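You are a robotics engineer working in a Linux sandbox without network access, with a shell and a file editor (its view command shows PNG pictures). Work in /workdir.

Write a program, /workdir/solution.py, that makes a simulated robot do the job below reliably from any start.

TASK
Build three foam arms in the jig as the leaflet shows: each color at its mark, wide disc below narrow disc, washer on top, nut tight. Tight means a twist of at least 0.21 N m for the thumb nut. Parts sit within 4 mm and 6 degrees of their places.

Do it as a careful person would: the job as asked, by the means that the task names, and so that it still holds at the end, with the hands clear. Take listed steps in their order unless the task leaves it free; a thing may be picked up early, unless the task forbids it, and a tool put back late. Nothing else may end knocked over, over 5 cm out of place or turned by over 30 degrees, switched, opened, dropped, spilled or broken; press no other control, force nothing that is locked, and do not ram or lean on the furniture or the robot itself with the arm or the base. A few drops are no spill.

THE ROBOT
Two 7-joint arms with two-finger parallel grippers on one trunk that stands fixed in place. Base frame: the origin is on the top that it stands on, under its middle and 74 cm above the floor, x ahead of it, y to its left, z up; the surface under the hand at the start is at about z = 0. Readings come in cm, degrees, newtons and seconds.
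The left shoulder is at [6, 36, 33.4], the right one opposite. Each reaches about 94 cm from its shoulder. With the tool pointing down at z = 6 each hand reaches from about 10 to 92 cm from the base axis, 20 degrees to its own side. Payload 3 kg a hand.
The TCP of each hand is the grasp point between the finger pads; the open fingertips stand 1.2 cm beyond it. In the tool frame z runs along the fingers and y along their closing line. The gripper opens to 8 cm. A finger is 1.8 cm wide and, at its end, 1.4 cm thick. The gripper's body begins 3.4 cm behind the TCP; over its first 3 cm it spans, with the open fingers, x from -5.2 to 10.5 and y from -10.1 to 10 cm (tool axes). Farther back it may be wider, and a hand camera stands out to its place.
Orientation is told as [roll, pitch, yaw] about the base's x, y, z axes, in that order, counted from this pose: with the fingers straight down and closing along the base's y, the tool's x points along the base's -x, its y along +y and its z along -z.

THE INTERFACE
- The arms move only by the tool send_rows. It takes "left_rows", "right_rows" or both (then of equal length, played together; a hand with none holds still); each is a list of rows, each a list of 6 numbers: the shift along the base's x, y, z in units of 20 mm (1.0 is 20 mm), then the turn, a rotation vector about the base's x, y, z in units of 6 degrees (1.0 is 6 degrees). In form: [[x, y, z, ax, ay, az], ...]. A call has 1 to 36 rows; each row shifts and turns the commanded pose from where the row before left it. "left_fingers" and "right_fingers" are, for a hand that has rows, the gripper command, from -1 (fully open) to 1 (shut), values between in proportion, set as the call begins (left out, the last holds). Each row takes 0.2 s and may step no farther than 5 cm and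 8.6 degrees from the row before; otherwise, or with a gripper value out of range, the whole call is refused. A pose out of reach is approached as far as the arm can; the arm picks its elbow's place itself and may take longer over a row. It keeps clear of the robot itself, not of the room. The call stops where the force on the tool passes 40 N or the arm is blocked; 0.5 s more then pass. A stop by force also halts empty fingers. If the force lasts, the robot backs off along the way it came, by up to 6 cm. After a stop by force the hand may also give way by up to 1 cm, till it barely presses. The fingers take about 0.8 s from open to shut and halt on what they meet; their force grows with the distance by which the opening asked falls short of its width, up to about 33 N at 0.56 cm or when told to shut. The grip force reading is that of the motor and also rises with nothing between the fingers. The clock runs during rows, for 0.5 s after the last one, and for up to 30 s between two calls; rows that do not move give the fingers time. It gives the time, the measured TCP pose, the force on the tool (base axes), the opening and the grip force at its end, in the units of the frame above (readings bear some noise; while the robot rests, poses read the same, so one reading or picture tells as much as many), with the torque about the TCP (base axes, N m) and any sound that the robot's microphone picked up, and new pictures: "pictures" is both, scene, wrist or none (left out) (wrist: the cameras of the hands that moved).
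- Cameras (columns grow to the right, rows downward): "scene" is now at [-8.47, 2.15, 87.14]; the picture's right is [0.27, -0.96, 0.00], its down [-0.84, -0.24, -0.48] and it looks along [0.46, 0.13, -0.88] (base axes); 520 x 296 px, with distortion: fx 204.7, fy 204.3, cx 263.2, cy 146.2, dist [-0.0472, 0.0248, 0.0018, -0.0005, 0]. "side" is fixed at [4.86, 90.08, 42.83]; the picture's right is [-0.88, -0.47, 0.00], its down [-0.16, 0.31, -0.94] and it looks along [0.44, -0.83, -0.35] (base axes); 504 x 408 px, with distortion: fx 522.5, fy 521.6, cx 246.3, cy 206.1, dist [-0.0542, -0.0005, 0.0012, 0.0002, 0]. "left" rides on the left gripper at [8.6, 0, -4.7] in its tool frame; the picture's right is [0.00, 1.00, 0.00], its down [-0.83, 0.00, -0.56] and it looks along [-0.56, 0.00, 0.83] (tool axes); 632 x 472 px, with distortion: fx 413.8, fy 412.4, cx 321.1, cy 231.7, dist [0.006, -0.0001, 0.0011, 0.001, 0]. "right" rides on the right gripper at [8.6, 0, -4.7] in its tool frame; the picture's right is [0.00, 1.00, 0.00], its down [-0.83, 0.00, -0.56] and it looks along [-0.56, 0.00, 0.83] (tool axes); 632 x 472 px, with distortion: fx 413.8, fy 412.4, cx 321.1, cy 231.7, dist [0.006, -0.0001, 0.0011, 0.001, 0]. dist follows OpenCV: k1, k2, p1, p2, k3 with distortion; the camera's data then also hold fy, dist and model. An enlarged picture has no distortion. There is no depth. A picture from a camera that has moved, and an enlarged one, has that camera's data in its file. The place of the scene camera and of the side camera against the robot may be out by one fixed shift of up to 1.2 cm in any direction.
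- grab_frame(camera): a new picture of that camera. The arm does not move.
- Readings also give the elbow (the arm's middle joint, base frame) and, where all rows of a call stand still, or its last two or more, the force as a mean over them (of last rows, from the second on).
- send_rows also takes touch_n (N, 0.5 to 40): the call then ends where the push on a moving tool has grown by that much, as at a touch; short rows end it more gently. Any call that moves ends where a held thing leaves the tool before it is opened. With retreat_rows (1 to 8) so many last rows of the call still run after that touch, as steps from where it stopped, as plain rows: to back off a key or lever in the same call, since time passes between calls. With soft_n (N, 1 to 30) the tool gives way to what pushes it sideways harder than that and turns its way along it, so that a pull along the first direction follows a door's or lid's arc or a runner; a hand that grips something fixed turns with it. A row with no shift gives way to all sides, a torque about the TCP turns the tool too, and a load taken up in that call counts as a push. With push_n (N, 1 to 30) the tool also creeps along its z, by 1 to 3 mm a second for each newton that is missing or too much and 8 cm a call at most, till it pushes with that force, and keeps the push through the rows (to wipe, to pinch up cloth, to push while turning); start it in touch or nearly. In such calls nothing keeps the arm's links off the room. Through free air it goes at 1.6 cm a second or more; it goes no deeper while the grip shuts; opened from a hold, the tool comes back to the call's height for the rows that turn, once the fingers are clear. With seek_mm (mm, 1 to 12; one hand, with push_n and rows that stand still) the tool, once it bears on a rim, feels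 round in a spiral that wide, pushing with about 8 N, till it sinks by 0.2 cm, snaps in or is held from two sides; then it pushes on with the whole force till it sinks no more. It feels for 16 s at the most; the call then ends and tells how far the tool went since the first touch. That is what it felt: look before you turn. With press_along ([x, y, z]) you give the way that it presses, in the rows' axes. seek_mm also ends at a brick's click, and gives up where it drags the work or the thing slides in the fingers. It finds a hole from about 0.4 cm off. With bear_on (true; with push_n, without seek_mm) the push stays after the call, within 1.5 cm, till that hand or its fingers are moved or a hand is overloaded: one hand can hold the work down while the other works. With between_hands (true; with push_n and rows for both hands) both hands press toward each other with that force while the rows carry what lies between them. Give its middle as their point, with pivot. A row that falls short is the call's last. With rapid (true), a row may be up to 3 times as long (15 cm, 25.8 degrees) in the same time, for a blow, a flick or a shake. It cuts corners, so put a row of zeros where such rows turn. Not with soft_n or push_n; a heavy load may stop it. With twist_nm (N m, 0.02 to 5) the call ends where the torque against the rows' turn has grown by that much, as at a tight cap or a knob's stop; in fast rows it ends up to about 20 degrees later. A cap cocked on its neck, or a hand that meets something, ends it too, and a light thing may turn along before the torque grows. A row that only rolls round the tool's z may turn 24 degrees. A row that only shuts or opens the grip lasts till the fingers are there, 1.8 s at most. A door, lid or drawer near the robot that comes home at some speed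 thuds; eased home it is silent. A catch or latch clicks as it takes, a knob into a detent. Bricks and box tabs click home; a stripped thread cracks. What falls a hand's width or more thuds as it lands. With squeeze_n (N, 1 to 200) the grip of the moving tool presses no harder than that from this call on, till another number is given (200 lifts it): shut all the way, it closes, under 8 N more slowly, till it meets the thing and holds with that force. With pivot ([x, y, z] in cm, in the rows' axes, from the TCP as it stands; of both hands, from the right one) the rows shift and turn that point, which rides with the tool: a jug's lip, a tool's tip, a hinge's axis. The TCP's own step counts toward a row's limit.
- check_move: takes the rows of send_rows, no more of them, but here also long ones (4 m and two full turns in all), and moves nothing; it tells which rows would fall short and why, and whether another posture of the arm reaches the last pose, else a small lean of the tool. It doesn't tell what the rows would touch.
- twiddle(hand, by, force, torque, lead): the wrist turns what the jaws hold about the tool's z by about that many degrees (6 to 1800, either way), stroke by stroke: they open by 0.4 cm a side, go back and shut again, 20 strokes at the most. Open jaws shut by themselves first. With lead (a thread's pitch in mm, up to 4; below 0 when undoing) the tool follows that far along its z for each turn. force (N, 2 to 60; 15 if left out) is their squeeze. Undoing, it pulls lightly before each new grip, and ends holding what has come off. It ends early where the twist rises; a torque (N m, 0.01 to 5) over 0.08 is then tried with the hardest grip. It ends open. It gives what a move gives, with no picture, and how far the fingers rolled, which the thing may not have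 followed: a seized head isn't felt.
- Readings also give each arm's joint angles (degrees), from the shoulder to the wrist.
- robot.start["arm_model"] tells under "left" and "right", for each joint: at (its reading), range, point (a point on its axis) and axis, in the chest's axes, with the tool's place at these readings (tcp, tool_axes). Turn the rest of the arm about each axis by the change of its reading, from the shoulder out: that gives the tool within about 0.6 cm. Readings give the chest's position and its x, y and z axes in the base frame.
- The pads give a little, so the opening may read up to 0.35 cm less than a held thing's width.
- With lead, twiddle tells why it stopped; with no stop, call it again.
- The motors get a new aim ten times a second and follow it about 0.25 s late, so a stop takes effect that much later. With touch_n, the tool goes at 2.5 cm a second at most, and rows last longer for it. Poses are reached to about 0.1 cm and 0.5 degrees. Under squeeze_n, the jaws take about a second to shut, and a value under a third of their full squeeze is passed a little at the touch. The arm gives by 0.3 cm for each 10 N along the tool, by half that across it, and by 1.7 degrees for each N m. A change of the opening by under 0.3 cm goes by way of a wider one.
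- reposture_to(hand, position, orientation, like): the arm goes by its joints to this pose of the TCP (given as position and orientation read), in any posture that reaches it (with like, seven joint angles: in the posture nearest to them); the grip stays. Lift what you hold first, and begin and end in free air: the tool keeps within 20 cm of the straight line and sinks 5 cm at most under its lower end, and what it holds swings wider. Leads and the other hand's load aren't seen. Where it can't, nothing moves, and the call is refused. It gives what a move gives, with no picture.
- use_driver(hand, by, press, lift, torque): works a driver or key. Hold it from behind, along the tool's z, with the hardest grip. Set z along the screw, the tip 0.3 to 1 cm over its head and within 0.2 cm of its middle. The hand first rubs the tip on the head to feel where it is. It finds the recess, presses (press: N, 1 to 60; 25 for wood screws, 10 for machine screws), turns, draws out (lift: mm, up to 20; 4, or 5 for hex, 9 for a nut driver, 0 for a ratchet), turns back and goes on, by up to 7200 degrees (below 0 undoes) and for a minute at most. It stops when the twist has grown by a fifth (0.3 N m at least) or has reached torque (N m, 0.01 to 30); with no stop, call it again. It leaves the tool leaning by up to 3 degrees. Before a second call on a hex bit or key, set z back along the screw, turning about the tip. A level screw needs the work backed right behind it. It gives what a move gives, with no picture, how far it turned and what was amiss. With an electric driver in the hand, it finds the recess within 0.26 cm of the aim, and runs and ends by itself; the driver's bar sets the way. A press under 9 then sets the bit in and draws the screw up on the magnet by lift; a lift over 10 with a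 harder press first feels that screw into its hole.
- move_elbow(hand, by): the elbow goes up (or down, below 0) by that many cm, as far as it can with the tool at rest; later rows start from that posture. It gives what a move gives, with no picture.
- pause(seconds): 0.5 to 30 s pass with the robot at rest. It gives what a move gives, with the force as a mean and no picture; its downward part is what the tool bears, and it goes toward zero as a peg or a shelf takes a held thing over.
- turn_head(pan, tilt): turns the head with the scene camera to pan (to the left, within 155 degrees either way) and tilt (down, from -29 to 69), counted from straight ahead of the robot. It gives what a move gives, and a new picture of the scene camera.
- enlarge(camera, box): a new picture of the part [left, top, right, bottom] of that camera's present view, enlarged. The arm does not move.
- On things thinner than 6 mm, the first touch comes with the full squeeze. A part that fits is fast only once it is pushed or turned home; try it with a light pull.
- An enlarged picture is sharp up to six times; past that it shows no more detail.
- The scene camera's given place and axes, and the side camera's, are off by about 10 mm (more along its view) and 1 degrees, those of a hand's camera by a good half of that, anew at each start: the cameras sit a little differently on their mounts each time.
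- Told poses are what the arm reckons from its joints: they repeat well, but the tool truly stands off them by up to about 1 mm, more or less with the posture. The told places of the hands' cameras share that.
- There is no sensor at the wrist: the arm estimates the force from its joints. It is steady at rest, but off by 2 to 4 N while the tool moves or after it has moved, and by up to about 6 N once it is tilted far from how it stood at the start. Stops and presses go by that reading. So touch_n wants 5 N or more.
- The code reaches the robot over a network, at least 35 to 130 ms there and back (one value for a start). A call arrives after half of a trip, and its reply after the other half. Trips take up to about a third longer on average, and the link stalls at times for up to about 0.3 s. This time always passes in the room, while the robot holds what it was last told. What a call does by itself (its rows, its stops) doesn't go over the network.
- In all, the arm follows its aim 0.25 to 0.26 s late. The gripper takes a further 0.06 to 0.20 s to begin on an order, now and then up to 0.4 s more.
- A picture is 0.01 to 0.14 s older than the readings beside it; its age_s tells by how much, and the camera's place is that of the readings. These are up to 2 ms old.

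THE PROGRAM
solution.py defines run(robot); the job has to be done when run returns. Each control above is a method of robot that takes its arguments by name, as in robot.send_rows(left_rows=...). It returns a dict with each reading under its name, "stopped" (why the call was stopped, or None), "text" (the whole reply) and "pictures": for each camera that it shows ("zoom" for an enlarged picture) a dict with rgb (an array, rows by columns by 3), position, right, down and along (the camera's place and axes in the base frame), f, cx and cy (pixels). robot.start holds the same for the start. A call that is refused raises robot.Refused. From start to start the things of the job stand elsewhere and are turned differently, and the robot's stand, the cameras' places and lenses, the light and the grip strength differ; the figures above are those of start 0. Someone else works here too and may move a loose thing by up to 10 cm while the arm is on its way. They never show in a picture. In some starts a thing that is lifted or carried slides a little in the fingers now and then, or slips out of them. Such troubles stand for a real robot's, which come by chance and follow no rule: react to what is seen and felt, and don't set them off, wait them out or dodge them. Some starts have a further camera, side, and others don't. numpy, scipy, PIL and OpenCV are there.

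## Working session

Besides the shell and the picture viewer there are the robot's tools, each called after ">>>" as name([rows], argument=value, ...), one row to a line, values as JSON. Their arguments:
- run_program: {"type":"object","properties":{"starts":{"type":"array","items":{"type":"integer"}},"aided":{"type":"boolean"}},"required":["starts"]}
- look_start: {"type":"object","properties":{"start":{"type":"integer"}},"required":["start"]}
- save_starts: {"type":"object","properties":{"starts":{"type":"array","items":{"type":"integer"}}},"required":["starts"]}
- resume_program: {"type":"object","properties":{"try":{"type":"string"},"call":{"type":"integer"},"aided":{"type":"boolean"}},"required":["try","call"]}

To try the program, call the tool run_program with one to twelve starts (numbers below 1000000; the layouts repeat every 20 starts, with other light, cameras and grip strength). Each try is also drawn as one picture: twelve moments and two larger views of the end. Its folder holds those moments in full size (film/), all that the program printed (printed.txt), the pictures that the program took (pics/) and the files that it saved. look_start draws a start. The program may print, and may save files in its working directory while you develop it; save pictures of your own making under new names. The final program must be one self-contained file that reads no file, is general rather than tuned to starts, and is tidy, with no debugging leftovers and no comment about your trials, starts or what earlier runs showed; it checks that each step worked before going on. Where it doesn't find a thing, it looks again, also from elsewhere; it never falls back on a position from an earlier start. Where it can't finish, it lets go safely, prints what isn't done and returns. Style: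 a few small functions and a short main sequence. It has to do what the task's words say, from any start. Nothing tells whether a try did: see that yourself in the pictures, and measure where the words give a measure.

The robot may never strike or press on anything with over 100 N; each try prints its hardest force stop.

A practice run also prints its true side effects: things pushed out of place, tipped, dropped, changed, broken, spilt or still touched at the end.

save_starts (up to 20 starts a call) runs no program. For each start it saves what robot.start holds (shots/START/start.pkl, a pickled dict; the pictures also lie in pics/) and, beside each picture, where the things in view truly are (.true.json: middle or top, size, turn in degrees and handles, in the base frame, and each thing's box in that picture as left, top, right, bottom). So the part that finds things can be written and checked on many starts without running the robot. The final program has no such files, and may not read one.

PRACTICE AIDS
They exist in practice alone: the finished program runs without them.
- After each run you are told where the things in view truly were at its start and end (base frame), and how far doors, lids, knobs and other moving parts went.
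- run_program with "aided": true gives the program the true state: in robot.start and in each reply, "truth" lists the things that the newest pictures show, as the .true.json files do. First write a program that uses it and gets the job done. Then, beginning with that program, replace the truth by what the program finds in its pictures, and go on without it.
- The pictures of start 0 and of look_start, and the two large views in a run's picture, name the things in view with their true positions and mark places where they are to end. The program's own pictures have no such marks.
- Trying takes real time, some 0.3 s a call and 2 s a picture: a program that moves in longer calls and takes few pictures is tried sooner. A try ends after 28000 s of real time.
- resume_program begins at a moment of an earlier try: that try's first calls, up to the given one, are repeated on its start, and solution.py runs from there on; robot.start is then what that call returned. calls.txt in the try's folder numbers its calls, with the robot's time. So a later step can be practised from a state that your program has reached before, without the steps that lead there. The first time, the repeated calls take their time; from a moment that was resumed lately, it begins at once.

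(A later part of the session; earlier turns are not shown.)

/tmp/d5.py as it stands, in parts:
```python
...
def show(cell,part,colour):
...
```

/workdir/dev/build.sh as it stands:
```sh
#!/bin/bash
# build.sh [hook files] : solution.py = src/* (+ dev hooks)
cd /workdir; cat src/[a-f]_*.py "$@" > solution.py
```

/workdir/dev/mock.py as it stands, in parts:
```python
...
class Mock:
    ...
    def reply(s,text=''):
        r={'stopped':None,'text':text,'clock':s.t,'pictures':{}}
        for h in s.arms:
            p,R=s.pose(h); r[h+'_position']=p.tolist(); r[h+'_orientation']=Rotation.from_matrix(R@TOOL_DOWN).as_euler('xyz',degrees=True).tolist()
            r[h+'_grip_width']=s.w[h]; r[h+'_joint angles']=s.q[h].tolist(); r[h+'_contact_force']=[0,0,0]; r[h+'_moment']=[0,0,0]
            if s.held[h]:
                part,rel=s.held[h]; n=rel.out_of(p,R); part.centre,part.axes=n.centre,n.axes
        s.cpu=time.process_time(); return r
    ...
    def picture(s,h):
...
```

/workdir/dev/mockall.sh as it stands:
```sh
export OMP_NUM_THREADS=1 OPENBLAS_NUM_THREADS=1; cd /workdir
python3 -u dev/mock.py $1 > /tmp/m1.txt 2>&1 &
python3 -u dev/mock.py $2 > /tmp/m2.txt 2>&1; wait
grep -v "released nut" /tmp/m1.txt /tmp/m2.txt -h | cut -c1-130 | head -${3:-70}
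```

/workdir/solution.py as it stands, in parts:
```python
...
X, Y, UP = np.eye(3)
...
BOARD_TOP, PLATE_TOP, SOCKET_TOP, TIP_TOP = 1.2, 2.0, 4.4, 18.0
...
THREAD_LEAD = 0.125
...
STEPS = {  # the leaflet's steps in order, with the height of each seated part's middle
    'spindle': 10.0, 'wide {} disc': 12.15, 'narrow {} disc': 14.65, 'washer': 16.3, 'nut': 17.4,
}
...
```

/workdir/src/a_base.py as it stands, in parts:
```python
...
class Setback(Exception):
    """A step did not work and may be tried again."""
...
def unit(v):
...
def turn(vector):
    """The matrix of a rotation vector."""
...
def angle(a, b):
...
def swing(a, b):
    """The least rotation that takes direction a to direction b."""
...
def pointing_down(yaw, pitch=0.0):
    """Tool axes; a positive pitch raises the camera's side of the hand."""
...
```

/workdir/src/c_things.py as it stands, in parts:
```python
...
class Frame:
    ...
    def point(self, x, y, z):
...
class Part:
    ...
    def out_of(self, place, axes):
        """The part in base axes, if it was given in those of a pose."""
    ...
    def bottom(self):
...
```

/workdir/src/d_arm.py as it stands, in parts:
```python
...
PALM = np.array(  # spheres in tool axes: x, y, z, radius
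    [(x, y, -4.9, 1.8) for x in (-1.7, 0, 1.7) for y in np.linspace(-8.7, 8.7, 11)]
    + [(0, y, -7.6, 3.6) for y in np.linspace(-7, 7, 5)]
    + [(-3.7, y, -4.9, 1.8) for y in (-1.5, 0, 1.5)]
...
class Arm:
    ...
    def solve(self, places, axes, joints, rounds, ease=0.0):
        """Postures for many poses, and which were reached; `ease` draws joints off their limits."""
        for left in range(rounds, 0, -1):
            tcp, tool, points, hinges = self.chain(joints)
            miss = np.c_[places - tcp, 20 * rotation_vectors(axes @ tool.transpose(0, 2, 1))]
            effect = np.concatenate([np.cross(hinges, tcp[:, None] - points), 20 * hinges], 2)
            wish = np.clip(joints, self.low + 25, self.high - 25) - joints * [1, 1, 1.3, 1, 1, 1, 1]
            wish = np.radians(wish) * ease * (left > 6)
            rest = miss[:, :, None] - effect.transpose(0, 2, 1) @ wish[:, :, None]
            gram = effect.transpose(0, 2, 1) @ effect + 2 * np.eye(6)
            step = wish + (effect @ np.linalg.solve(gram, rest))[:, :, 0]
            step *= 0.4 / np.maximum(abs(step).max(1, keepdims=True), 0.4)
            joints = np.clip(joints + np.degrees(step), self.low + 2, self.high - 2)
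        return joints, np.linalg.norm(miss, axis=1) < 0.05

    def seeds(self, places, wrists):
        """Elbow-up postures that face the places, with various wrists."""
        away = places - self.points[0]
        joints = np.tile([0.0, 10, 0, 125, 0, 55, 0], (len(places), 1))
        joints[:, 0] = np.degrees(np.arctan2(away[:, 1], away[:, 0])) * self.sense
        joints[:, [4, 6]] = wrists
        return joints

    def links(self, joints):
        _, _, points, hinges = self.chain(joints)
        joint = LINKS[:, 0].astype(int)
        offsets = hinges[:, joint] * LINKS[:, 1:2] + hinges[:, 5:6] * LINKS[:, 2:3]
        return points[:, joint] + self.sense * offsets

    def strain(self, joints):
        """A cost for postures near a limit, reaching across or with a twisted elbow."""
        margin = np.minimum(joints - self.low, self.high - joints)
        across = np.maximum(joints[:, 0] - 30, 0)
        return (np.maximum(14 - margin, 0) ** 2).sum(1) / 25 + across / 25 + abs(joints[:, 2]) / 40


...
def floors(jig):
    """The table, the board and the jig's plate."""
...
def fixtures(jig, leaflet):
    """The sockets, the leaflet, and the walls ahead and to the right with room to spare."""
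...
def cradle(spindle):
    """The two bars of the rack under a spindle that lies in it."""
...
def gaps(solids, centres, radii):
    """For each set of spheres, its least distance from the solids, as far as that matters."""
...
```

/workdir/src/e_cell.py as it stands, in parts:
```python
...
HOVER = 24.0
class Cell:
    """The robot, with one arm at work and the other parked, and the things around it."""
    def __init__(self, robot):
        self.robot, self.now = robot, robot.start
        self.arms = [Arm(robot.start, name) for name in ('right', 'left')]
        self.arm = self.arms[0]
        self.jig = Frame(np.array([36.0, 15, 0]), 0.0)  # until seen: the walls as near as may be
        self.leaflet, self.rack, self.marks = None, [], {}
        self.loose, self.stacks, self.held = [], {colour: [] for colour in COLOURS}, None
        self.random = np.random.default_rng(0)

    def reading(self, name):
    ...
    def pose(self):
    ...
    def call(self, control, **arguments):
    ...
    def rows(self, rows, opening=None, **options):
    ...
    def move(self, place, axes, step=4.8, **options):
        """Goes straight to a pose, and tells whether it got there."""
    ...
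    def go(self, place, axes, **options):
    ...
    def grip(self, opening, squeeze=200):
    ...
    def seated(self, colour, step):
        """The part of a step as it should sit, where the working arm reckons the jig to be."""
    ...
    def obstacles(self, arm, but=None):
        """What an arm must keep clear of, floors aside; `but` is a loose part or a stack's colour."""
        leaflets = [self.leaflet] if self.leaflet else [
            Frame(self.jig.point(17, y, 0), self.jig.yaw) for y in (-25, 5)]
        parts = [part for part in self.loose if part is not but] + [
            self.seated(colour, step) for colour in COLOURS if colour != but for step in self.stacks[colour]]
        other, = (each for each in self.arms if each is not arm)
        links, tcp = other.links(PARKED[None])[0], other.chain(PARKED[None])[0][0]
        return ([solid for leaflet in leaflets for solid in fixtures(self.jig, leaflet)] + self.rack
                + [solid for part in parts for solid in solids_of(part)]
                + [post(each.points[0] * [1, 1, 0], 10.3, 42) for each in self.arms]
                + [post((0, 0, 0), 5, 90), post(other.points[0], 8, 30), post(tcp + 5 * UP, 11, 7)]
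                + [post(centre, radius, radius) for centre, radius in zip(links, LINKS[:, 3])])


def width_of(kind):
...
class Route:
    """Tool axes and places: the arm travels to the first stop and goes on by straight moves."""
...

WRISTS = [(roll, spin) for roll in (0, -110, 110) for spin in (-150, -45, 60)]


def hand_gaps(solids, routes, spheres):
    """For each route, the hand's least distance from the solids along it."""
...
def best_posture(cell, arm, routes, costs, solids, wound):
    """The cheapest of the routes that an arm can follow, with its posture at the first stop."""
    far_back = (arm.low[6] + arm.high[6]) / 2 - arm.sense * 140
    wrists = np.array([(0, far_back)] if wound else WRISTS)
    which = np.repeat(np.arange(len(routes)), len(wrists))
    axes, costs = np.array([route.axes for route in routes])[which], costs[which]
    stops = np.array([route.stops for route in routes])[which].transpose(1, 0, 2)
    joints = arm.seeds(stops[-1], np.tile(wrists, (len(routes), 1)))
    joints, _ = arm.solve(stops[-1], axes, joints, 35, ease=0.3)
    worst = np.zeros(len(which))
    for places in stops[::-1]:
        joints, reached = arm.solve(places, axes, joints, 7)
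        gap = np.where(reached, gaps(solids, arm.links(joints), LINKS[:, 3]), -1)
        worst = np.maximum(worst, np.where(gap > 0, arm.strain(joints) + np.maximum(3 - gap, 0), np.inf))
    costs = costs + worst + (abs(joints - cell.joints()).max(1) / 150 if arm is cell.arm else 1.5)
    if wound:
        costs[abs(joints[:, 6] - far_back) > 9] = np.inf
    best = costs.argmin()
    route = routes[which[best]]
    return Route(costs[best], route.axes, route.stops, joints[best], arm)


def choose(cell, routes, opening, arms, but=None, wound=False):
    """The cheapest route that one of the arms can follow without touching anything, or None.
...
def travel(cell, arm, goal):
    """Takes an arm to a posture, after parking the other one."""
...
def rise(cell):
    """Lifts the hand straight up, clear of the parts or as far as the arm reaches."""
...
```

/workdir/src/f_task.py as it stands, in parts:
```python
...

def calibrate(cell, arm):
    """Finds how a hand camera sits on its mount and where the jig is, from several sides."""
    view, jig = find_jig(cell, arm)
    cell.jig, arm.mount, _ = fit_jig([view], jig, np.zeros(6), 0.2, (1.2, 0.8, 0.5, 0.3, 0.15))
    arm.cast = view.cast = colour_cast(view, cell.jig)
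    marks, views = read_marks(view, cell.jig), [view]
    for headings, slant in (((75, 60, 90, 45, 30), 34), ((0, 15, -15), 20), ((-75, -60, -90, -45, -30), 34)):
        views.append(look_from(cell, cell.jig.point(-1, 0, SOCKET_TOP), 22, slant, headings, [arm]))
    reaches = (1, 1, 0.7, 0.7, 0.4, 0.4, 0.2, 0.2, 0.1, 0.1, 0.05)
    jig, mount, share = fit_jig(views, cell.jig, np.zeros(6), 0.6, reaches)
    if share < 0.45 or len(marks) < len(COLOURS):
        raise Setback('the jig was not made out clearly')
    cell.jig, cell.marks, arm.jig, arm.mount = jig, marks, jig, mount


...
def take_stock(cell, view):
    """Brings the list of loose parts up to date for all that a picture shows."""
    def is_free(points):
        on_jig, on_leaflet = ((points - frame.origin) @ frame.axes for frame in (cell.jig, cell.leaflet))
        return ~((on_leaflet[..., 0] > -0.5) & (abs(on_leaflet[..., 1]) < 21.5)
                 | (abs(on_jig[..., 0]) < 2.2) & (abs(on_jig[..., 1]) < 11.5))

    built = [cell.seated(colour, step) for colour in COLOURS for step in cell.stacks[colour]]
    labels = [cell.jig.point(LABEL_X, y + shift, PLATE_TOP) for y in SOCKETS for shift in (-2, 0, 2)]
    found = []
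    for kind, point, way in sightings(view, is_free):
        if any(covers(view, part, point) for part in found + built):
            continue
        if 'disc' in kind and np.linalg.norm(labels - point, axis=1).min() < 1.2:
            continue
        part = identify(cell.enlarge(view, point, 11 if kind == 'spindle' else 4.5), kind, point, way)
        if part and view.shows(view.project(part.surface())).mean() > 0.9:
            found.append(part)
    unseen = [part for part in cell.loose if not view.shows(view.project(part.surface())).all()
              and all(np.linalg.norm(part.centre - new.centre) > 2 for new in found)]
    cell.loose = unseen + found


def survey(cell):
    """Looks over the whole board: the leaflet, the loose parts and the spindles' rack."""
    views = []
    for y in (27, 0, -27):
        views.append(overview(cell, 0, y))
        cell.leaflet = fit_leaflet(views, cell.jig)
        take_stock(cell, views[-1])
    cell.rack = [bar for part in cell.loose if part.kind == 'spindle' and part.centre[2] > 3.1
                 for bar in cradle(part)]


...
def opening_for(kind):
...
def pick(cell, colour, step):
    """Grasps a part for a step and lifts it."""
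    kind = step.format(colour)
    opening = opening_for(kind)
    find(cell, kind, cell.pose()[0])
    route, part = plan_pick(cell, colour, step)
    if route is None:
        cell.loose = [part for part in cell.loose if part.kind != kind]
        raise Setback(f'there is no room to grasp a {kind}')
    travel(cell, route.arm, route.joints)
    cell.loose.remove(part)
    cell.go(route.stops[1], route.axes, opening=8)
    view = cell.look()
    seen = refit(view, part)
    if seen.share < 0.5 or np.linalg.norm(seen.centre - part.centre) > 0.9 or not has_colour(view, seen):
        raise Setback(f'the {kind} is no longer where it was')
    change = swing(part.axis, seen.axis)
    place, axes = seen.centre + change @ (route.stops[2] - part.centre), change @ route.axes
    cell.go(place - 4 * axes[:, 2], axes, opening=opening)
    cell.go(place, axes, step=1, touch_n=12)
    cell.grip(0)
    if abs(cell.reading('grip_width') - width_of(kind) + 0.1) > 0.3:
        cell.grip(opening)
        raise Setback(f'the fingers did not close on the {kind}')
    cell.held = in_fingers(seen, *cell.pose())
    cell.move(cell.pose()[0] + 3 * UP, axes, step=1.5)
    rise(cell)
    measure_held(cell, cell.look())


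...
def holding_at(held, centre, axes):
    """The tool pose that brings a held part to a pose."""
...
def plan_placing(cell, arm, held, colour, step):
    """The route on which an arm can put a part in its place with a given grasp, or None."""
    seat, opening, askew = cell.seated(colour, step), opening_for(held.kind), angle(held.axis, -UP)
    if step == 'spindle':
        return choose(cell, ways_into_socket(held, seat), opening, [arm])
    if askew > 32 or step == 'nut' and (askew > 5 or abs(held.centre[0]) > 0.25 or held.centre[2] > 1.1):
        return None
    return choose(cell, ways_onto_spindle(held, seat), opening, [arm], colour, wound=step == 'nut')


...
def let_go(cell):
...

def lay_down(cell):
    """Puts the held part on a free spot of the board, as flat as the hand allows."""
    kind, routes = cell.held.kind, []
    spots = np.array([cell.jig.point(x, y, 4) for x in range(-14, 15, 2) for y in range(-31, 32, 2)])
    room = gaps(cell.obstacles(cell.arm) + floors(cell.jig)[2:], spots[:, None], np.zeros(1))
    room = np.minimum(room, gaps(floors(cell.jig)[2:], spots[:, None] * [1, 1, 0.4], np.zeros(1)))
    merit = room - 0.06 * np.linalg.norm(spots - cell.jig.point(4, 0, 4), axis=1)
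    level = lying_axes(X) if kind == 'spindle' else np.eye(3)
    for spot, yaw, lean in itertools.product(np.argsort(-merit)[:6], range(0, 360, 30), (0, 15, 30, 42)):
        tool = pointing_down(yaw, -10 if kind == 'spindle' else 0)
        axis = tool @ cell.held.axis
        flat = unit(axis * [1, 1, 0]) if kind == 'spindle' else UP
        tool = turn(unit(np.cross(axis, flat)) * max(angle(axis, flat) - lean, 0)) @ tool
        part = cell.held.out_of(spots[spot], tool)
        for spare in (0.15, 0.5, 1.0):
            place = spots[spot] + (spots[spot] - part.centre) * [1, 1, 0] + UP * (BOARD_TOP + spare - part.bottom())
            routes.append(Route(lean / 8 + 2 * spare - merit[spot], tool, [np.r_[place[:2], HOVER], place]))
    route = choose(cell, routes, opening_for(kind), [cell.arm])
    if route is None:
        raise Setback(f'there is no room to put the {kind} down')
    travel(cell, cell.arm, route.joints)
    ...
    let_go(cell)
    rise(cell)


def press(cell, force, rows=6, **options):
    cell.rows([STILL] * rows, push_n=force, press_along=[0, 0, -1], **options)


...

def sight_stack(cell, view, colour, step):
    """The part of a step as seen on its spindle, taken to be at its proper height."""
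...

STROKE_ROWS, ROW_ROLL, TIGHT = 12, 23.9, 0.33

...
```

```bash
cd /workdir && python3 - <<'E'
f='src/d_arm.py'; s=open(f).read()
s=s.replace("""    [(x, y, -4.9, 1.8) for x in (-1.7, 0, 1.7) for y in np.linspace(-8.7, 8.7, 11)]
""","""    [(x * (1.0 if abs(y) > 8 else 1.5), y, -4.9, 1.8) for x in (-1, 0, 1) for y in np.linspace(-8.4, 8.4, 11)]
""")
s=s.replace("""        for left in range(rounds, 0, -1):
            tcp, tool""","""        elbow = joints[:, 2]
        for left in range(rounds, 0, -1):
            tcp, tool""")
s=s.replace("""            wish = np.clip(joints, self.low + 25, self.high - 25) - joints * [1, 1, 1.3, 1, 1, 1, 1]
""","""            wish = np.clip(joints, self.low + 25, self.high - 25) - joints
            wish[:, 2] = elbow - joints[:, 2]
""")
a=s.index("    def seeds"); b=s.index("    def links")
s=s[:a]+'''    def seeds(self, places, twists):
        """Elbow-up postures that face the places, with given twists of elbow, forearm and wrist."""
        away = places - self.points[0]
        joints = np.tile([0.0, 10, 0, 125, 0, 55, 0], (len(places), 1))
        joints[:, 2::2] += np.insert(twists, 1, 0, axis=1)[:, [0, 2, 3]]
        joints[:, 0] = np.degrees(np.arctan2(away[:, 1], away[:, 0])) * self.sense - twists[:, 0]
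        return joints

'''+s[b:]
s=s.replace("joints[:, 2::2] += np.insert(twists, 1, 0, axis=1)[:, [0, 2, 3]]","joints[:, 2::2] = twists")
open(f,'w').write(s)
f='src/e_cell.py'; s=open(f).read()
s=s.replace("WRISTS = [(roll, spin) for roll in (0, -110, 110) for spin in (-150, -45, 60)]\n\n\n","")
s=s.replace("""    wrists = np.array([(0, far_back)] if wound else WRISTS)
    which = np.repeat(np.arange(len(routes)), len(wrists))
""","""    forearms = (0,) if routes[0].axes[2, 2] < -0.5 else (0, -110, 110)
    twists = list(itertools.product((0, 35, -35), forearms, [far_back] if wound else (-150, -45, 60)))
    which = np.repeat(np.arange(len(routes)), len(twists))
""")
s=s.replace("np.tile(wrists, (len(routes), 1))","np.tile(twists, (len(routes), 1))")
s=s.replace("[1, 1, 0], 10.3, 42)","[1, 1, 0], 10.2, 42)")
s=s.replace("self.leaflet, self.rack, self.marks = None, [], {}","self.leaflet, self.slots, self.marks = None, [], {}")
s=s.replace("""for solid in fixtures(self.jig, leaflet)] + self.rack
""","""for solid in fixtures(self.jig, leaflet)]
                + [solid for slot in self.slots for solid in cradle(slot)]
""")
open(f,'w').write(s)
f='src/f_task.py'; s=open(f).read()
s=s.replace("""    cell.rack = [bar for part in cell.loose if part.kind == 'spindle' and part.centre[2] > 3.1
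                 for bar in cradle(part)]
""","""    cell.slots = [part for part in cell.loose if part.kind == 'spindle' and part.centre[2] > 3.1]
""")
s=s.replace("""    cell.move(cell.pose()[0] + 3 * UP, axes, step=1.5)
    rise(cell)""","""    cell.move(place + 2 * UP, axes, step=1.5)
    if angle(axes[:, 2], -UP) > 12:
        cell.move(place + 2 * UP - 6 * axes[:, 2], axes)
    rise(cell)""")
s=s.replace("if askew > 32 or step == 'nut' and (askew > 5 or abs(held.centre[0]) > 0.25 or held.centre[2] > 1.1):",
"if step == 'nut' and (askew > 5 or abs(held.centre[0]) > 0.25 or held.centre[2] > 1.1):")
a=s.index("def lay_down"); b=s.index("def press")
s=s[:a]+'''def ways_into_rack(cell):
    """To the free slots of the spindles' rack, the farthest from the robot preferred."""
    for slot, roll in itertools.product(cell.slots, range(0, 360, 90)):
        if all(np.linalg.norm(part.centre - slot.centre) > 3 for part in cell.loose):
            place, axes = holding_at(cell.held, slot.centre + 0.1 * UP, slot.axes @ turn(UP * roll))
            yield Route(-slot.centre[0] / 2, axes, [np.r_[place[:2], HOVER], place])


def ways_onto_board(cell):
    """To free spots of the board, with the held part as flat as the hand allows."""
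    spots = np.array([cell.jig.point(x, y, 2) for x in range(-14, 15, 2) for y in range(-31, 32, 2)])
    room = gaps(cell.obstacles(cell.arm) + floors(cell.jig)[2:], spots[:, None], np.zeros(1))
    merit = room - 0.06 * np.linalg.norm(spots - cell.jig.point(4, 0, 2), axis=1)
    for spot, yaw, lean in itertools.product(np.argsort(-merit)[:24:3], range(0, 360, 30), (0, 15, 30)):
        axis = pointing_down(yaw) @ cell.held.axis
        flat = unit(axis * [1, 1, 0]) if cell.held.kind == 'spindle' else UP
        axes = turn(unit(np.cross(axis, flat)) * max(angle(axis, flat) - lean, 0)) @ pointing_down(yaw)
        part = cell.held.out_of(np.zeros(3), axes)
        for spare in (0.15, 0.5, 1.0):
            place = np.r_[(spots[spot] - part.centre)[:2], BOARD_TOP + spare - part.bottom()]
            yield Route(lean / 8 + 2 * spare - merit[spot], axes, [np.r_[place[:2], HOVER], place])


def lay_down(cell):
    """Puts the held part down where it can be grasped better."""
    kind = cell.held.kind
    route = ((kind == 'spindle' and choose(cell, ways_into_rack(cell), opening_for(kind), [cell.arm]))
             or choose(cell, ways_onto_board(cell), opening_for(kind), [cell.arm]))
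    if not route:
        raise Setback(f'there is no room to put the {kind} down')
    travel(cell, cell.arm, route.joints)
    cell.go(route.stops[1] + 2 * UP, route.axes)
    cell.move(route.stops[1], route.axes, step=0.5, touch_n=8)
    let_go(cell)
    rise(cell)


'''+s[b:]
open(f,'w').write(s)
E
sed -i 's/cell.rack=\[.*\]$/cell.slots=[p for p in m.parts if p.kind=="spindle"]/; s/cell.rack/[b for s in cell.slots for b in cradle(s)]/' /tmp/d2.py
timeout 570 bash dev/mockall.sh "2 4 16 0" "10 12 18 17"
```

```text
== start 2 [31.  0.  0.] 15
   !! row not reached left [16.8  2.   8.7] [   2.6    6.6   63.9  162.8  -22.8   15.4 -166.6]
   !! row not reached left [16.8  2.  20.1] [  26.   -30.3   51.5  160.5   34.1   44.8 -207. ]
   laid down nut [ 39. -23.   2.] tilt 0
At 600 s: the nut lay badly in the fingers.
   time 706 calls 473 cpu 39 max 6.0
== start 4 [31.  0.  0.] 15
   laid down nut [ 39.  -23.    2.1] tilt 0
At 591 s: the nut lay badly in the fingers.
   time 701 calls 474 cpu 34 max 5.8
== start 16 [36.  5.  0.] 15
   !! row not reached right [ 35.8 -34.1  16.1] [   2.   -23.7   -3.3  172.    26.7   34.3 -143.7]
   !! row not reached right [ 35.8 -34.1  12.2] [   7.5  -13.7   -6.3  172.    35.7   25.4 -151.5]
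   !! row not reached right [ 35.8 -34.1  14.8] [   8.6  -20.9  -10.4  172.    25.    30.3 -143. ]
   time 676 calls 458 cpu 18 max 3.0
== start 0 [36. 10.  0.] 15
   !! row not reached right [33.6 -3.7 19.3] [-25.5 -20.5  75.7 170.4 162.   70.9  23.6]
   time 678 calls 459 cpu 23 max 2.9
== start 10 [31.  0.  0.] 15
   time 675 calls 455 cpu 32 max 6.1
== start 12 [36. -5.  0.] 15
   time 663 calls 453 cpu 27 max 4.5
== start 18 [36.  0.  0.] 15
   !! row not reached left [25.6  4.9  2.6] [ 35.4  18.7  13.2 156.6 -39.4   6.7 117. ]
   time 659 calls 453 cpu 26 max 5.6
== start 17 [36. 15.  0.] 15
   time 691 calls 460 cpu 27 max 3.8
```

```bash
cd /workdir && python3 - <<'E'
f='src/d_arm.py'; s=open(f).read()
s=s.replace("abs(joints[:, 2]) / 40","abs(joints[:, 2]) / 25")
open(f,'w').write(s)
f='src/e_cell.py'; s=open(f).read()
s=s.replace("""    for places in stops[::-1]:
""","""    for places in [*stops[:0:-1], *np.linspace(stops[1 % len(stops)], stops[0], 4)[1:]]:
""")
s=s.replace("joints, reached = arm.solve(places, axes, joints, 7)","joints, reached = arm.solve(places, axes, joints, 5)")
open(f,'w').write(s)
E
ls runs/014_start0/pics | head -8; ls runs/014_start0/pics | wc -l; du -sh runs; df -h /workdir | tail -1; cat runs/014_start0/printed.txt | head; sed -n 1,60p dev/ex.py; sed -n '/^def tighten/,/^def sits_right/p' src/f_task.py
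```

```text
000_left.json
000_left.png
000_right.json
000_right.png
000_scene.json
000_scene.png
000_side.json
000_side.png
54
378M	runs
/dev/vda        252G  1.9G   80G   3% /
import time
def T(b,name,near):
    L=[t for t in b.last['truth'] if name in t['name']]
    t=min(L,key=lambda t:np.linalg.norm(np.array(t['centre'])-near)) if L else None
    return t and (t['name'],t['centre'],t['yaw'],t['tilt'],t['foot_top_z'])
def TT(b,name,near,cam='side'):
    b.last={**b.last,**b.r.grab_frame(camera=cam)}; t=T(b,name,near); print('  TRUTH',t); return t
def extra(o):
    return [l for l in o['text'].split('\n') if not l.startswith(('left_','right_','clock','chest','head pan')) and 'joints allow' not in l]
def repo(b,h,p,R,seed=None):
    k=Kin(b.r.start,h) if not hasattr(b,'K') else b.K[h]
    q,e=k.ik(np.array(p,float),R,b.last[h+'_joint angles'] if seed is None else seed,it=100,center=1)
    t=b.last['clock']
    b.last=b.r.reposture_to(hand=h,position=list(map(float,p)),orientation=list(Rot.from_matrix(R@R0).as_euler('xyz',degrees=True)),like=list(q))
    print('repo',h,p,'q',np.round(q),round(e,2),'got',b.last[h+'_joint angles'],b.last[h+'_position'],'dt',round(b.last['clock']-t,1),b.last['stopped'],extra(b.last))
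def fingers(b,h,f,n=1,**kw):
    b.last=b.r.send_rows(**{h+'_rows':[[0]*6]*n,h+'_fingers':f},**kw); print('fingers',b.last[h+'_grip_width'],b.last[h+'_grip_force'],extra(b.last))
def tighten(cell):
    """Runs the nut down with a light grip that slips at the seat, then twists it tight."""
    axes = cell.pose()[1]
    axes = swing(axes[:, 2], -UP) @ axes
    place, lowest = cell.held.out_of(*cell.pose()).centre + 0.8 * UP, STEPS['nut'] + 0.85
    roll(cell, 1, squeeze_n=10, push_n=4)
    for stroke in range(7):
        cell.held = None
        cell.grip(opening_for('nut'))
        roll(cell, -1 if stroke < 6 else -0.5)
        place[2] = max(place[2] - THREAD_LEAD * STROKE_ROWS * ROW_ROLL / 360, lowest)
        cell.go(place, axes if stroke < 6 else swing(cell.pose()[1][:, 2], -UP) @ cell.pose()[1])
        cell.grip(0, squeeze=10)
        if abs(cell.reading('grip_width') - width_of('nut')) > 0.3:
            raise Setback('the nut is not on the spindle')
        if stroke < 6:
            roll(cell, 1)
    cell.grip(0)
    axes = cell.pose()[1]
    for _ in range(8):
        cell.call('twiddle', hand=cell.arm.name, by=150, force=33, torque=TIGHT, lead=10 * THREAD_LEAD)
        if 'rose to the torque' in cell.now['text']:
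            return
        cell.go(np.r_[place[:2], lowest], swing(cell.pose()[1][:, 2], -UP) @ cell.pose()[1])
    raise Setback('the nut did not come tight')


def sits_right(cell, view, colour, step):
```

```bash
cd /workdir && python3 - <<'E'
f='src/f_task.py'; s=open(f).read()
a=s.index("STROKE_ROWS, ROW_ROLL"); b=s.index("def sits_right")
s=s[:a]+'''STROKES, STROKE_ROWS, ROW_ROLL = 7, 12, 23.9
LIGHT_GRIP, TIGHT = 10, 0.33


def roll(cell, share, **options):
    """Rolls the hand by a share of a stroke; a positive one tightens."""
    cell.rows([np.r_[0, 0, 0, cell.pose()[1][:, 2] * share * ROW_ROLL / 6]] * STROKE_ROWS, **options)


def take_nut(cell, place, axes, squeeze):
    """Closes the upright hand on the nut on its spindle."""
    cell.go(place, swing(axes[:, 2], -UP) @ axes)
    cell.grip(0, squeeze)
    if abs(cell.reading('grip_width') - width_of('nut')) > 0.35:
        raise Setback('the nut is not on the spindle')


def tighten(cell):
    """Runs the nut down with a light grip that slips at the seat, then twists it tight."""
    centre, axes = cell.held.out_of(*cell.pose()).centre, cell.pose()[1]
    let_go(cell)
    for stroke in range(STROKES):
        centre[2] = max(TIP_TOP + 0.1 - stroke * THREAD_LEAD * STROKE_ROWS * ROW_ROLL / 360, STEPS['nut'])
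        take_nut(cell, centre + 0.85 * UP, axes, LIGHT_GRIP)
        roll(cell, 1, **({} if stroke else {'push_n': 4}))
        cell.grip(opening_for('nut'))
        roll(cell, -1 if stroke < STROKES - 1 else -0.5)
    for _ in range(8):
        take_nut(cell, np.r_[centre[:2], STEPS['nut'] + 0.85], cell.pose()[1], 200)
        cell.call('twiddle', hand=cell.arm.name, by=150, force=33, torque=TIGHT, lead=10 * THREAD_LEAD)
        if 'rose to the torque' in cell.now['text']:
            return
    raise Setback('the nut did not come tight')


'''+s[b:]
open(f,'w').write(s)
E
cat > dev/hook.py <<'E'


# ================= dev hook
import pickle as _pk, time as _tm, traceback as _tb
np.set_printoptions(precision=2, suppress=True, linewidth=220)
_log = open('log.txt', 'w', buffering=1)
_G = {'n': 0, 'truth': [], 'cell': None, 'calls': 0, 'pic': 0}
def L(*a): print('%6.1f' % (_G['cell'].now['clock'] if _G['cell'] else 0), *a, file=_log)
def _kind(n): return 'spindle' if 'spindle' in n else n.replace('foam ', '').replace('thick ', '').replace('thumb ', '')
def _err(p):
    T = [t for t in _G['truth'] if _kind(t['name']) == p.kind]
    if not T: return ''
    t = min(T, key=lambda t: np.linalg.norm(p.centre - t['centre']))
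    return 'ERR %s truetilt %s' % (p.centre - t['centre'], t['tilt'])
def P(p): return 'None' if p is None else '%s %s tilt %.1f sh %.2f %s' % (p.kind, p.centre, p.tilt, p.share, _err(p))
class _R:
    def __init__(s, r): s.r = r; s.start = r.start; s.Refused = r.Refused
    def __getattr__(s, name):
        def f(**k):
            _G['calls'] += 1
            o = getattr(s.r, name)(**k)
            if o.get('truth'): _G['truth'] = o['truth']
            if name not in ('grab_frame', 'enlarge'):
                c = _G['cell']; h = c.arm.name
                extra = [l for l in o['text'].split('\n') if not l.startswith(('left_', 'right_', 'clock', 'chest', 'head pan')) and 'joints allow' not in l]
                opt = {a: (round(b, 2) if isinstance(b, float) else b) for a, b in k.items() if a.split('_')[-1] not in ('rows', 'position', 'orientation', 'like', 'hand', 'along')}
                print('%6.1f    #%d' % (o['clock'], _G['calls']), name[:6], h[0], len(k.get(h + '_rows', [])), opt, o[h + '_position'], 'q', np.round(o[h + '_joint angles']).astype(int), 'F', o[h + '_contact_force'], 'Mz', o[h + '_moment'][2], 'w', o[h + '_grip_width'], *extra, file=_log)
                if 'like' in k and abs(np.array(k['like']) - o[h + '_joint angles']).max() > 5: L('!! posture differs', np.round(k['like']))
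            return o
        return f
_view_of = Cell.view_of
def _vo(self, picture):
    v = _view_of(self, picture); _G['pic'] += 1; v.n = _G['pic']
    _pk.dump(dict(pic={**picture, 'rgb': cv2.imencode('.png', picture['rgb'])[1]}, mount=self.arm.mount, cast=self.arm.cast, pose=self.pose(), width=self.reading('grip_width'), hand=self.arm.name, held=self.held and vars(self.held), jig=vars(self.arm.jig or self.jig), truth=_G['truth'], call=_G['calls']), open('v%03d.pkl' % v.n, 'wb'))
    return v
Cell.view_of = _vo
_fits = []
def _wrap(name, show):
    f = globals()[name]
    def g(*a, **k):
        t = _tm.process_time(); o = f(*a, **k); L(name, show(o, *a), 'cpu %.1f' % (_tm.process_time() - t)); return o
    globals()[name] = g
def _rec(tag, view, *parts):
    _fits.append((tag, view.n, [p and vars(p) for p in parts])); _pk.dump(_fits, open('fits.pkl', 'wb')); return 'v%d' % view.n
_wrap('identify', lambda o, v, kind, point, *a: '%s %s %s -> %s' % (_rec('identify', v, o), kind, point, P(o)))
_wrap('refit', lambda o, v, p: '%s %s moved %s' % (_rec('refit', v, o, p), P(o), o.centre - p.centre))
_wrap('sight_stack', lambda o, c, v, col, step: '%s %s off %s' % (_rec('stack', v, o), P(o), o.centre - c.seated(col, step).centre))
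_wrap('measure_held', lambda o, c, v: '%s %s intool %s %s' % (_rec('held', v, c.held.out_of(*c.pose())), P(c.held.out_of(*c.pose())), c.held.centre, c.held.axis))
_wrap('calibrate', lambda o, c, arm: '%s %s %.2f mount %s cast %s %s' % (arm.name, arm.jig.origin, arm.jig.yaw, arm.mount, arm.cast, c.marks))
_wrap('survey', lambda o, c: '%s %s' % (c.leaflet, sorted(p.kind for p in c.loose)))
_put_on = put_on
def put_on(cell, colour, step):
    L('=====', colour, step, 'call', _G['calls'])
    state = {k: v for k, v in vars(cell).items() if k not in ('robot', 'now')}
    try: _pk.dump(_plain(state), open('state%04d.pkl' % _G['calls'], 'wb'))
    except Exception as e: L('no state', e)
    return _put_on(cell, colour, step)
def _plain(x):
    if isinstance(x, (Part, Frame, Arm)): return (type(x).__name__, _plain(vars(x)))
    if isinstance(x, dict): return {k: _plain(v) for k, v in x.items()}
    if isinstance(x, list): return [_plain(v) for v in x]
    return x
_init = Cell.__init__
def _ci(self, robot): _init(self, robot); _G['cell'] = self
Cell.__init__ = _ci
_print = print
def print(*a, **k):
    if 'file' not in k: _print('!!!', *a, file=_log)
    _print(*a, **k)
_run = run
def run(robot):
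    try: _run(_R(robot))
    except Exception: print(_tb.format_exc())
    L('END cpu %.0f calls %d' % (_tm.process_time(), _G['calls']))
E
bash dev/build.sh dev/hook.py; OMP_NUM_THREADS=1 timeout 300 python3 dev/mock.py 13 | grep -v "released nut"
```

```text
== start 13 [36.  5.  0.] 15
   time 673 calls 459 cpu 18 max 2.7
```

>>> run_program(starts=[0,10,8,17], aided=true)

```text
start 0: the program ran to its end; ended at 462 s after 390 calls; force stops 0; side effects: none; picture: runs/015_start0/film.png
truly, at the start (base frame, cm): arm spindle middle [24.0, 35.0, 3.6], turned 89.0 degrees; wide green foam disc middle [27.2, -22.8, 2.5], turned 94.0 degrees; narrow green foam disc middle [44.0, -12.2, 2.5], turned 88.0 degrees; thick washer middle [55.0, 42.7, 0.4], turned -134.0 degrees; arm spindle middle [30.5, 35.0, 3.6], turned 89.0 degrees; wide blue foam disc middle [35.0, -9.5, 2.5], turned -90.0 degrees; narrow blue foam disc middle [49.1, -26.7, 1.9], turned -4.0 degrees; thick washer middle [46.9, 30.7, 1.6], turned 31.0 degrees; arm spindle middle [37.0, 35.0, 3.6], turned 89.0 degrees; wide pink foam disc middle [34.0, -23.4, 2.5], turned 92.0 degrees; narrow pink foam disc middle [28.7, -8.6, 2.5], turned -164.0 degrees; thick washer middle [49.0, 25.7, 1.6], turned 178.0 degrees; thumb nut middle [26.2, 22.2, 1.9], turned -73.0 degrees; thumb nut middle [27.3, 4.2, 1.9], turned -32.0 degrees; thumb nut middle [22.4, -0.3, 1.9], turned -176.0 degrees; foam arm leaflet middle [63.0, 10.0, 13.3], turned -90.0 degrees
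truly, at the end (base frame, cm): arm spindle middle [36.0, 1.0, 10.0], turned 90.0 degrees; wide green foam disc middle [36.0, 19.0, 12.2], turned 93.0 degrees; narrow green foam disc middle [36.0, 19.0, 14.7], turned 87.0 degrees; thick washer middle [36.0, 19.0, 16.3], turned -149.0 degrees; arm spindle middle [36.0, 10.0, 10.0], turned 90.0 degrees; wide blue foam disc middle [36.0, 10.0, 12.2], turned -60.0 degrees; narrow blue foam disc middle [36.0, 9.9, 14.7], turned -79.0 degrees; thick washer middle [36.0, 9.9, 16.3], turned 31.0 degrees; arm spindle middle [36.0, 19.0, 10.0], turned -88.0 degrees; wide pink foam disc middle [36.0, 1.0, 12.2], turned 74.0 degrees; narrow pink foam disc middle [36.0, 1.0, 14.7], turned -148.0 degrees; thick washer middle [36.0, 1.0, 16.3], turned 179.0 degrees; thumb nut middle [26.2, 22.2, 1.9], turned -73.0 degrees; thumb nut middle [27.3, 4.2, 1.9], turned -32.0 degrees; thumb nut middle [22.4, -0.3, 1.9], turned -176.0 degrees
At 223 s: the fingers did not close on the wide pink disc.
At 394 s: the nut is no longer where it was.
At 402 s: the nut is no longer where it was.
At 414 s: the nut is no longer where it was.
At 417 s: there is no room to grasp a nut.
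At 429 s: the nut is no longer where it was.
At 438 s: the nut is no longer where it was.
At 444 s: the nut is no longer where it was.
At 457 s: the nut is no longer where it was.
Not done: nut of the green arm, nut of the blue arm, nut of the pink arm

start 10: the program ran to its end; ended at 661 s after 1080 calls; force stops 2, the hardest at 40 N; side effects: none; picture: runs/015_start10/film.png
truly, at the start (base frame, cm): arm spindle middle [19.0, 25.0, 3.6], turned 89.0 degrees; wide green foam disc middle [22.5, -29.9, 2.5], turned 100.0 degrees; narrow green foam disc middle [40.7, -16.0, 2.5], turned -175.0 degrees; thick washer middle [38.3, 35.4, 1.4], turned 143.0 degrees; arm spindle middle [25.5, 25.0, 3.6], turned 89.0 degrees; wide blue foam disc middle [34.1, -20.0, 2.5], turned 4.0 degrees; narrow blue foam disc middle [46.2, -32.5, 2.5], turned -87.0 degrees; thick washer middle [38.8, 19.5, 1.6], turned 31.0 degrees; arm spindle middle [32.0, 25.0, 3.6], turned 89.0 degrees; wide pink foam disc middle [33.4, -33.8, 2.5], turned -72.0 degrees; narrow pink foam disc middle [20.7, -15.4, 2.5], turned -176.0 degrees; thick washer middle [38.1, 10.4, 1.6], turned -23.0 degrees; thumb nut middle [19.0, 7.5, 1.9], turned -90.0 degrees; thumb nut middle [21.5, 2.4, 1.9], turned -26.0 degrees; thumb nut middle [21.5, -8.4, 1.9], turned 147.0 degrees; foam arm leaflet middle [58.0, 0.0, 13.3], turned -90.0 degrees
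truly, at the end (base frame, cm): arm spindle middle [32.2, 23.2, 3.2], turned -93.0 degrees; wide green foam disc middle [22.5, -29.9, 2.5], turned 100.0 degrees; narrow green foam disc middle [40.7, -16.0, 2.5], turned -175.0 degrees; thick washer middle [38.3, 35.4, 1.4], turned 142.0 degrees; arm spindle middle [31.0, 9.0, 10.0], turned 90.0 degrees; wide blue foam disc middle [34.1, -20.0, 2.5], turned 4.0 degrees; narrow blue foam disc middle [46.2, -32.5, 2.5], turned -87.0 degrees; thick washer middle [38.8, 19.5, 1.6], turned 31.0 degrees; arm spindle middle [31.0, 0.0, 10.0], turned 90.0 degrees; wide pink foam disc middle [33.4, -33.8, 2.5], turned -72.0 degrees; narrow pink foam disc middle [20.7, -15.4, 2.5], turned -176.0 degrees; thick washer middle [38.1, 10.4, 1.6], turned -23.0 degrees; thumb nut middle [19.0, 7.5, 1.9], turned -90.0 degrees; thumb nut middle [21.5, 2.4, 1.9], turned -26.0 degrees; thumb nut middle [21.5, -8.4, 1.9], turned 147.0 degrees
At 66 s: the spindle is no longer where it was.
At 71 s: the spindle is no longer where it was.
At 98 s: the spindle is no longer where it was.
At 201 s: the hand was held up: None.
At 264 s: the spindle is no longer where it was.
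At 307 s: the spindle is no longer where it was.
At 351 s: the spindle is no longer where it was.
At 396 s: the spindle is no longer where it was.
Looking elsewhere: no arm can look there.
Looking elsewhere: no arm can look there.
At 520 s: the spindle is no longer where it was.
Looking elsewhere: no arm can look there.
Looking elsewhere: no arm can look there.
At 641 s: the hand was held up: stopped in row 3 (right hand): the force on the tool passed its limit at 40 N (the readings are from after the stop); the commanded pose is now the measured one.
At 645 s: the hand was held up: stopped in row 4 (right hand): the force on the tool passed its limit at 40 N (the readings are from after the stop); the commanded pose is now the measured one.
Not done: spindle of the blue arm, spindle of the pink arm, wide green disc of the green arm, wide blue disc of the blue arm, wide pink disc of the pink arm, narrow green disc of the green arm, narrow blue disc of the blue arm, narrow pink disc of the pink arm, washer of the green arm, washer of the blue arm, washer of the pink arm, nut of the green arm, nut of the blue arm, nut of the pink arm

start 8: the program ran to its end; ended at 185 s after 188 calls; force stops 6, the hardest at 44 N; side effects: none; picture: runs/015_start8/film.png
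truly, at the start (base frame, cm): arm spindle middle [24.0, 30.0, 3.6], turned 89.0 degrees; wide green foam disc middle [26.8, -22.6, 2.5], turned -178.0 degrees; narrow green foam disc middle [45.0, -14.5, 2.5], turned -90.0 degrees; thick washer middle [55.1, 30.9, 0.4], turned -179.0 degrees; arm spindle middle [30.5, 30.0, 3.6], turned 89.0 degrees; wide blue foam disc middle [38.4, -17.4, 2.5], turned 86.0 degrees; narrow blue foam disc middle [51.6, -25.2, 2.5], turned 101.0 degrees; thick washer middle [49.8, 25.6, 1.6], turned -6.0 degrees; arm spindle middle [37.0, 30.0, 3.6], turned 89.0 degrees; wide pink foam disc middle [32.3, -32.6, 1.3], turned 141.0 degrees; narrow pink foam disc middle [26.3, -10.1, 2.5], turned -134.0 degrees; thick washer middle [43.9, 22.8, 1.6], turned 102.0 degrees; thumb nut middle [26.9, 10.3, 1.9], turned -13.0 degrees; thumb nut middle [22.1, 3.9, 1.9], turned 126.0 degrees; thumb nut middle [24.0, -2.5, 1.9], turned -90.0 degrees; foam arm leaflet middle [63.0, 5.0, 13.3], turned -90.0 degrees
truly, at the end (base frame, cm): arm spindle middle [24.0, 30.0, 3.6], turned 88.0 degrees; wide green foam disc middle [26.8, -22.6, 2.5], turned -178.0 degrees; narrow green foam disc middle [45.0, -14.5, 2.5], turned -90.0 degrees; thick washer middle [55.1, 30.9, 0.4], turned -179.0 degrees; arm spindle middle [36.9, 29.6, 3.7], turned 1.0 degrees; wide blue foam disc middle [38.4, -17.4, 2.5], turned 86.0 degrees; narrow blue foam disc middle [51.6, -25.2, 2.5], turned 101.0 degrees; thick washer middle [49.8, 25.6, 1.6], turned -6.0 degrees; arm spindle middle [36.0, 14.0, 10.0], turned 90.0 degrees; wide pink foam disc middle [32.3, -32.6, 1.3], turned 141.0 degrees; narrow pink foam disc middle [26.3, -10.1, 2.5], turned -134.0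 degrees; thick washer middle [43.9, 22.8, 1.6], turned 102.0 degrees; thumb nut middle [26.9, 10.3, 1.9], turned -13.0 degrees; thumb nut middle [22.1, 3.9, 1.9], turned 126.0 degrees; thumb nut middle [24.0, -2.5, 1.9], turned -90.0 degrees
At 93 s: the hand was held up: None.
At 116 s: the hand was held up: stopped in row 3 (right hand): the force on the tool passed its limit at 44 N (the readings are from after the stop); the commanded pose is now the measured one.
At 119 s: the hand was held up: stopped in row 3 (right hand): the force on the tool passed its limit at 44 N (the readings are from after the stop); the commanded pose is now the measured one.
At 132 s: the spindle lay badly in the fingers.
At 165 s: the hand was held up: stopped in row 3 (left hand): the force on the tool passed its limit at 40 N (the readings are from after the stop); the commanded pose is now the measured one.
At 167 s: the hand was held up: stopped in row 3 (left hand): the force on the tool passed its limit at 42 N (the readings are from after the stop); the commanded pose is now the measured one.
At 170 s: the hand was held up: stopped in row 3 (left hand): the force on the tool passed its limit at 42 N (the readings are from after the stop); the commanded pose is now the measured one.
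At 172 s: the hand was held up: stopped in row 3 (left hand): the force on the tool passed its limit at 40 N (the readings are from after the stop); the commanded pose is now the measured one.
Not done: spindle of the green arm, spindle of the blue arm, spindle of the pink arm, wide green disc of the green arm, wide blue disc of the blue arm, wide pink disc of the pink arm, narrow green disc of the green arm, narrow blue disc of the blue arm, narrow pink disc of the pink arm, washer of the green arm, washer of the blue arm, washer of the pink arm, nut of the green arm, nut of the blue arm, nut of the pink arm

start 17: the program ran to its end; ended at 274 s after 399 calls; force stops 3, the hardest at 43 N; side effects: none; picture: runs/015_start17/film.png
truly, at the start (base frame, cm): arm spindle middle [24.0, 40.0, 3.6], turned 89.0 degrees; wide green foam disc middle [22.5, -21.2, 2.1], turned -165.0 degrees; narrow green foam disc middle [44.1, 1.1, 2.5], turned -156.0 degrees; thick washer middle [43.3, 44.0, 1.6], turned 20.0 degrees; arm spindle middle [30.5, 40.0, 3.6], turned 89.0 degrees; wide blue foam disc middle [35.0, -4.5, 2.5], turned -90.0 degrees; narrow blue foam disc middle [51.3, -13.3, 2.5], turned 19.0 degrees; thick washer middle [47.1, 36.7, 1.6], turned 26.0 degrees; arm spindle middle [37.0, 40.0, 3.6], turned 89.0 degrees; wide pink foam disc middle [33.6, -19.9, 2.5], turned -19.0 degrees; narrow pink foam disc middle [23.4, -7.3, 2.5], turned 110.0 degrees; thick washer middle [45.5, 31.8, 1.6], turned -90.0 degrees; thumb nut middle [22.1, 25.9, 1.9], turned 40.0 degrees; thumb nut middle [24.0, 15.0, 1.9], turned -90.0 degrees; thumb nut middle [24.0, 7.5, 1.9], turned -90.0 degrees; foam arm leaflet middle [63.0, 15.0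, 13.3], turned -90.0 degrees
truly, at the end (base frame, cm): arm spindle middle [28.0, 16.6, 2.8], turned -13.0 degrees; wide green foam disc middle [22.5, -21.2, 2.1], turned -165.0 degrees; narrow green foam disc middle [44.1, 1.1, 2.5], turned -156.0 degrees; thick washer middle [43.3, 44.0, 1.6], turned 20.0 degrees; arm spindle middle [22.9, 11.3, 2.7], turned 64.0 degrees; wide blue foam disc middle [35.0, -4.5, 2.5], turned -90.0 degrees; narrow blue foam disc middle [51.3, -13.3, 2.5], turned 19.0 degrees; thick washer middle [47.1, 36.7, 1.6], turned 26.0 degrees; arm spindle middle [36.0, 24.0, 10.0], turned -90.0 degrees; wide pink foam disc middle [33.6, -19.9, 2.5], turned -19.0 degrees; narrow pink foam disc middle [23.4, -7.3, 2.5], turned 110.0 degrees; thick washer middle [45.5, 31.8, 1.6], turned -90.0 degrees; thumb nut middle [22.1, 25.9, 1.9], turned 40.0 degrees; thumb nut middle [19.7, 16.9, 1.9], turned -111.0 degrees; thumb nut middle [20.0, 9.3, 1.9], turned -114.0 degrees
At 91 s: the hand was held up: None.
At 112 s: the spindle slipped out of the fingers.
At 133 s: the hand was held up: stopped in row 4 (left hand): the force on the tool passed its limit at 43 N (the readings are from after the stop); the commanded pose is now the measured one.
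At 137 s: the spindle slipped out of the fingers.
At 163 s: the hand was held up: stopped in row 5 (right hand): the force on the tool passed its limit at 40 N (the readings are from after the stop); the commanded pose is now the measured one.
At 184 s: the hand was held up: stopped in row 4 (right hand): the force on the tool changed by as much as was asked; the commanded pose now lies on the row's line, as far along as the tool got.
At 225 s: there is no room to grasp a spindle.
At 264 s: there is no room to grasp a spindle.
Not done: spindle of the green arm, spindle of the blue arm, spindle of the pink arm, wide green disc of the green arm, wide blue disc of the blue arm, wide pink disc of the pink arm, narrow green disc of the green arm, narrow blue disc of the blue arm, narrow pink disc of the pink arm, washer of the green arm, washer of the blue arm, washer of the pink arm, nut of the green arm, nut of the blue arm, nut of the pink arm
```

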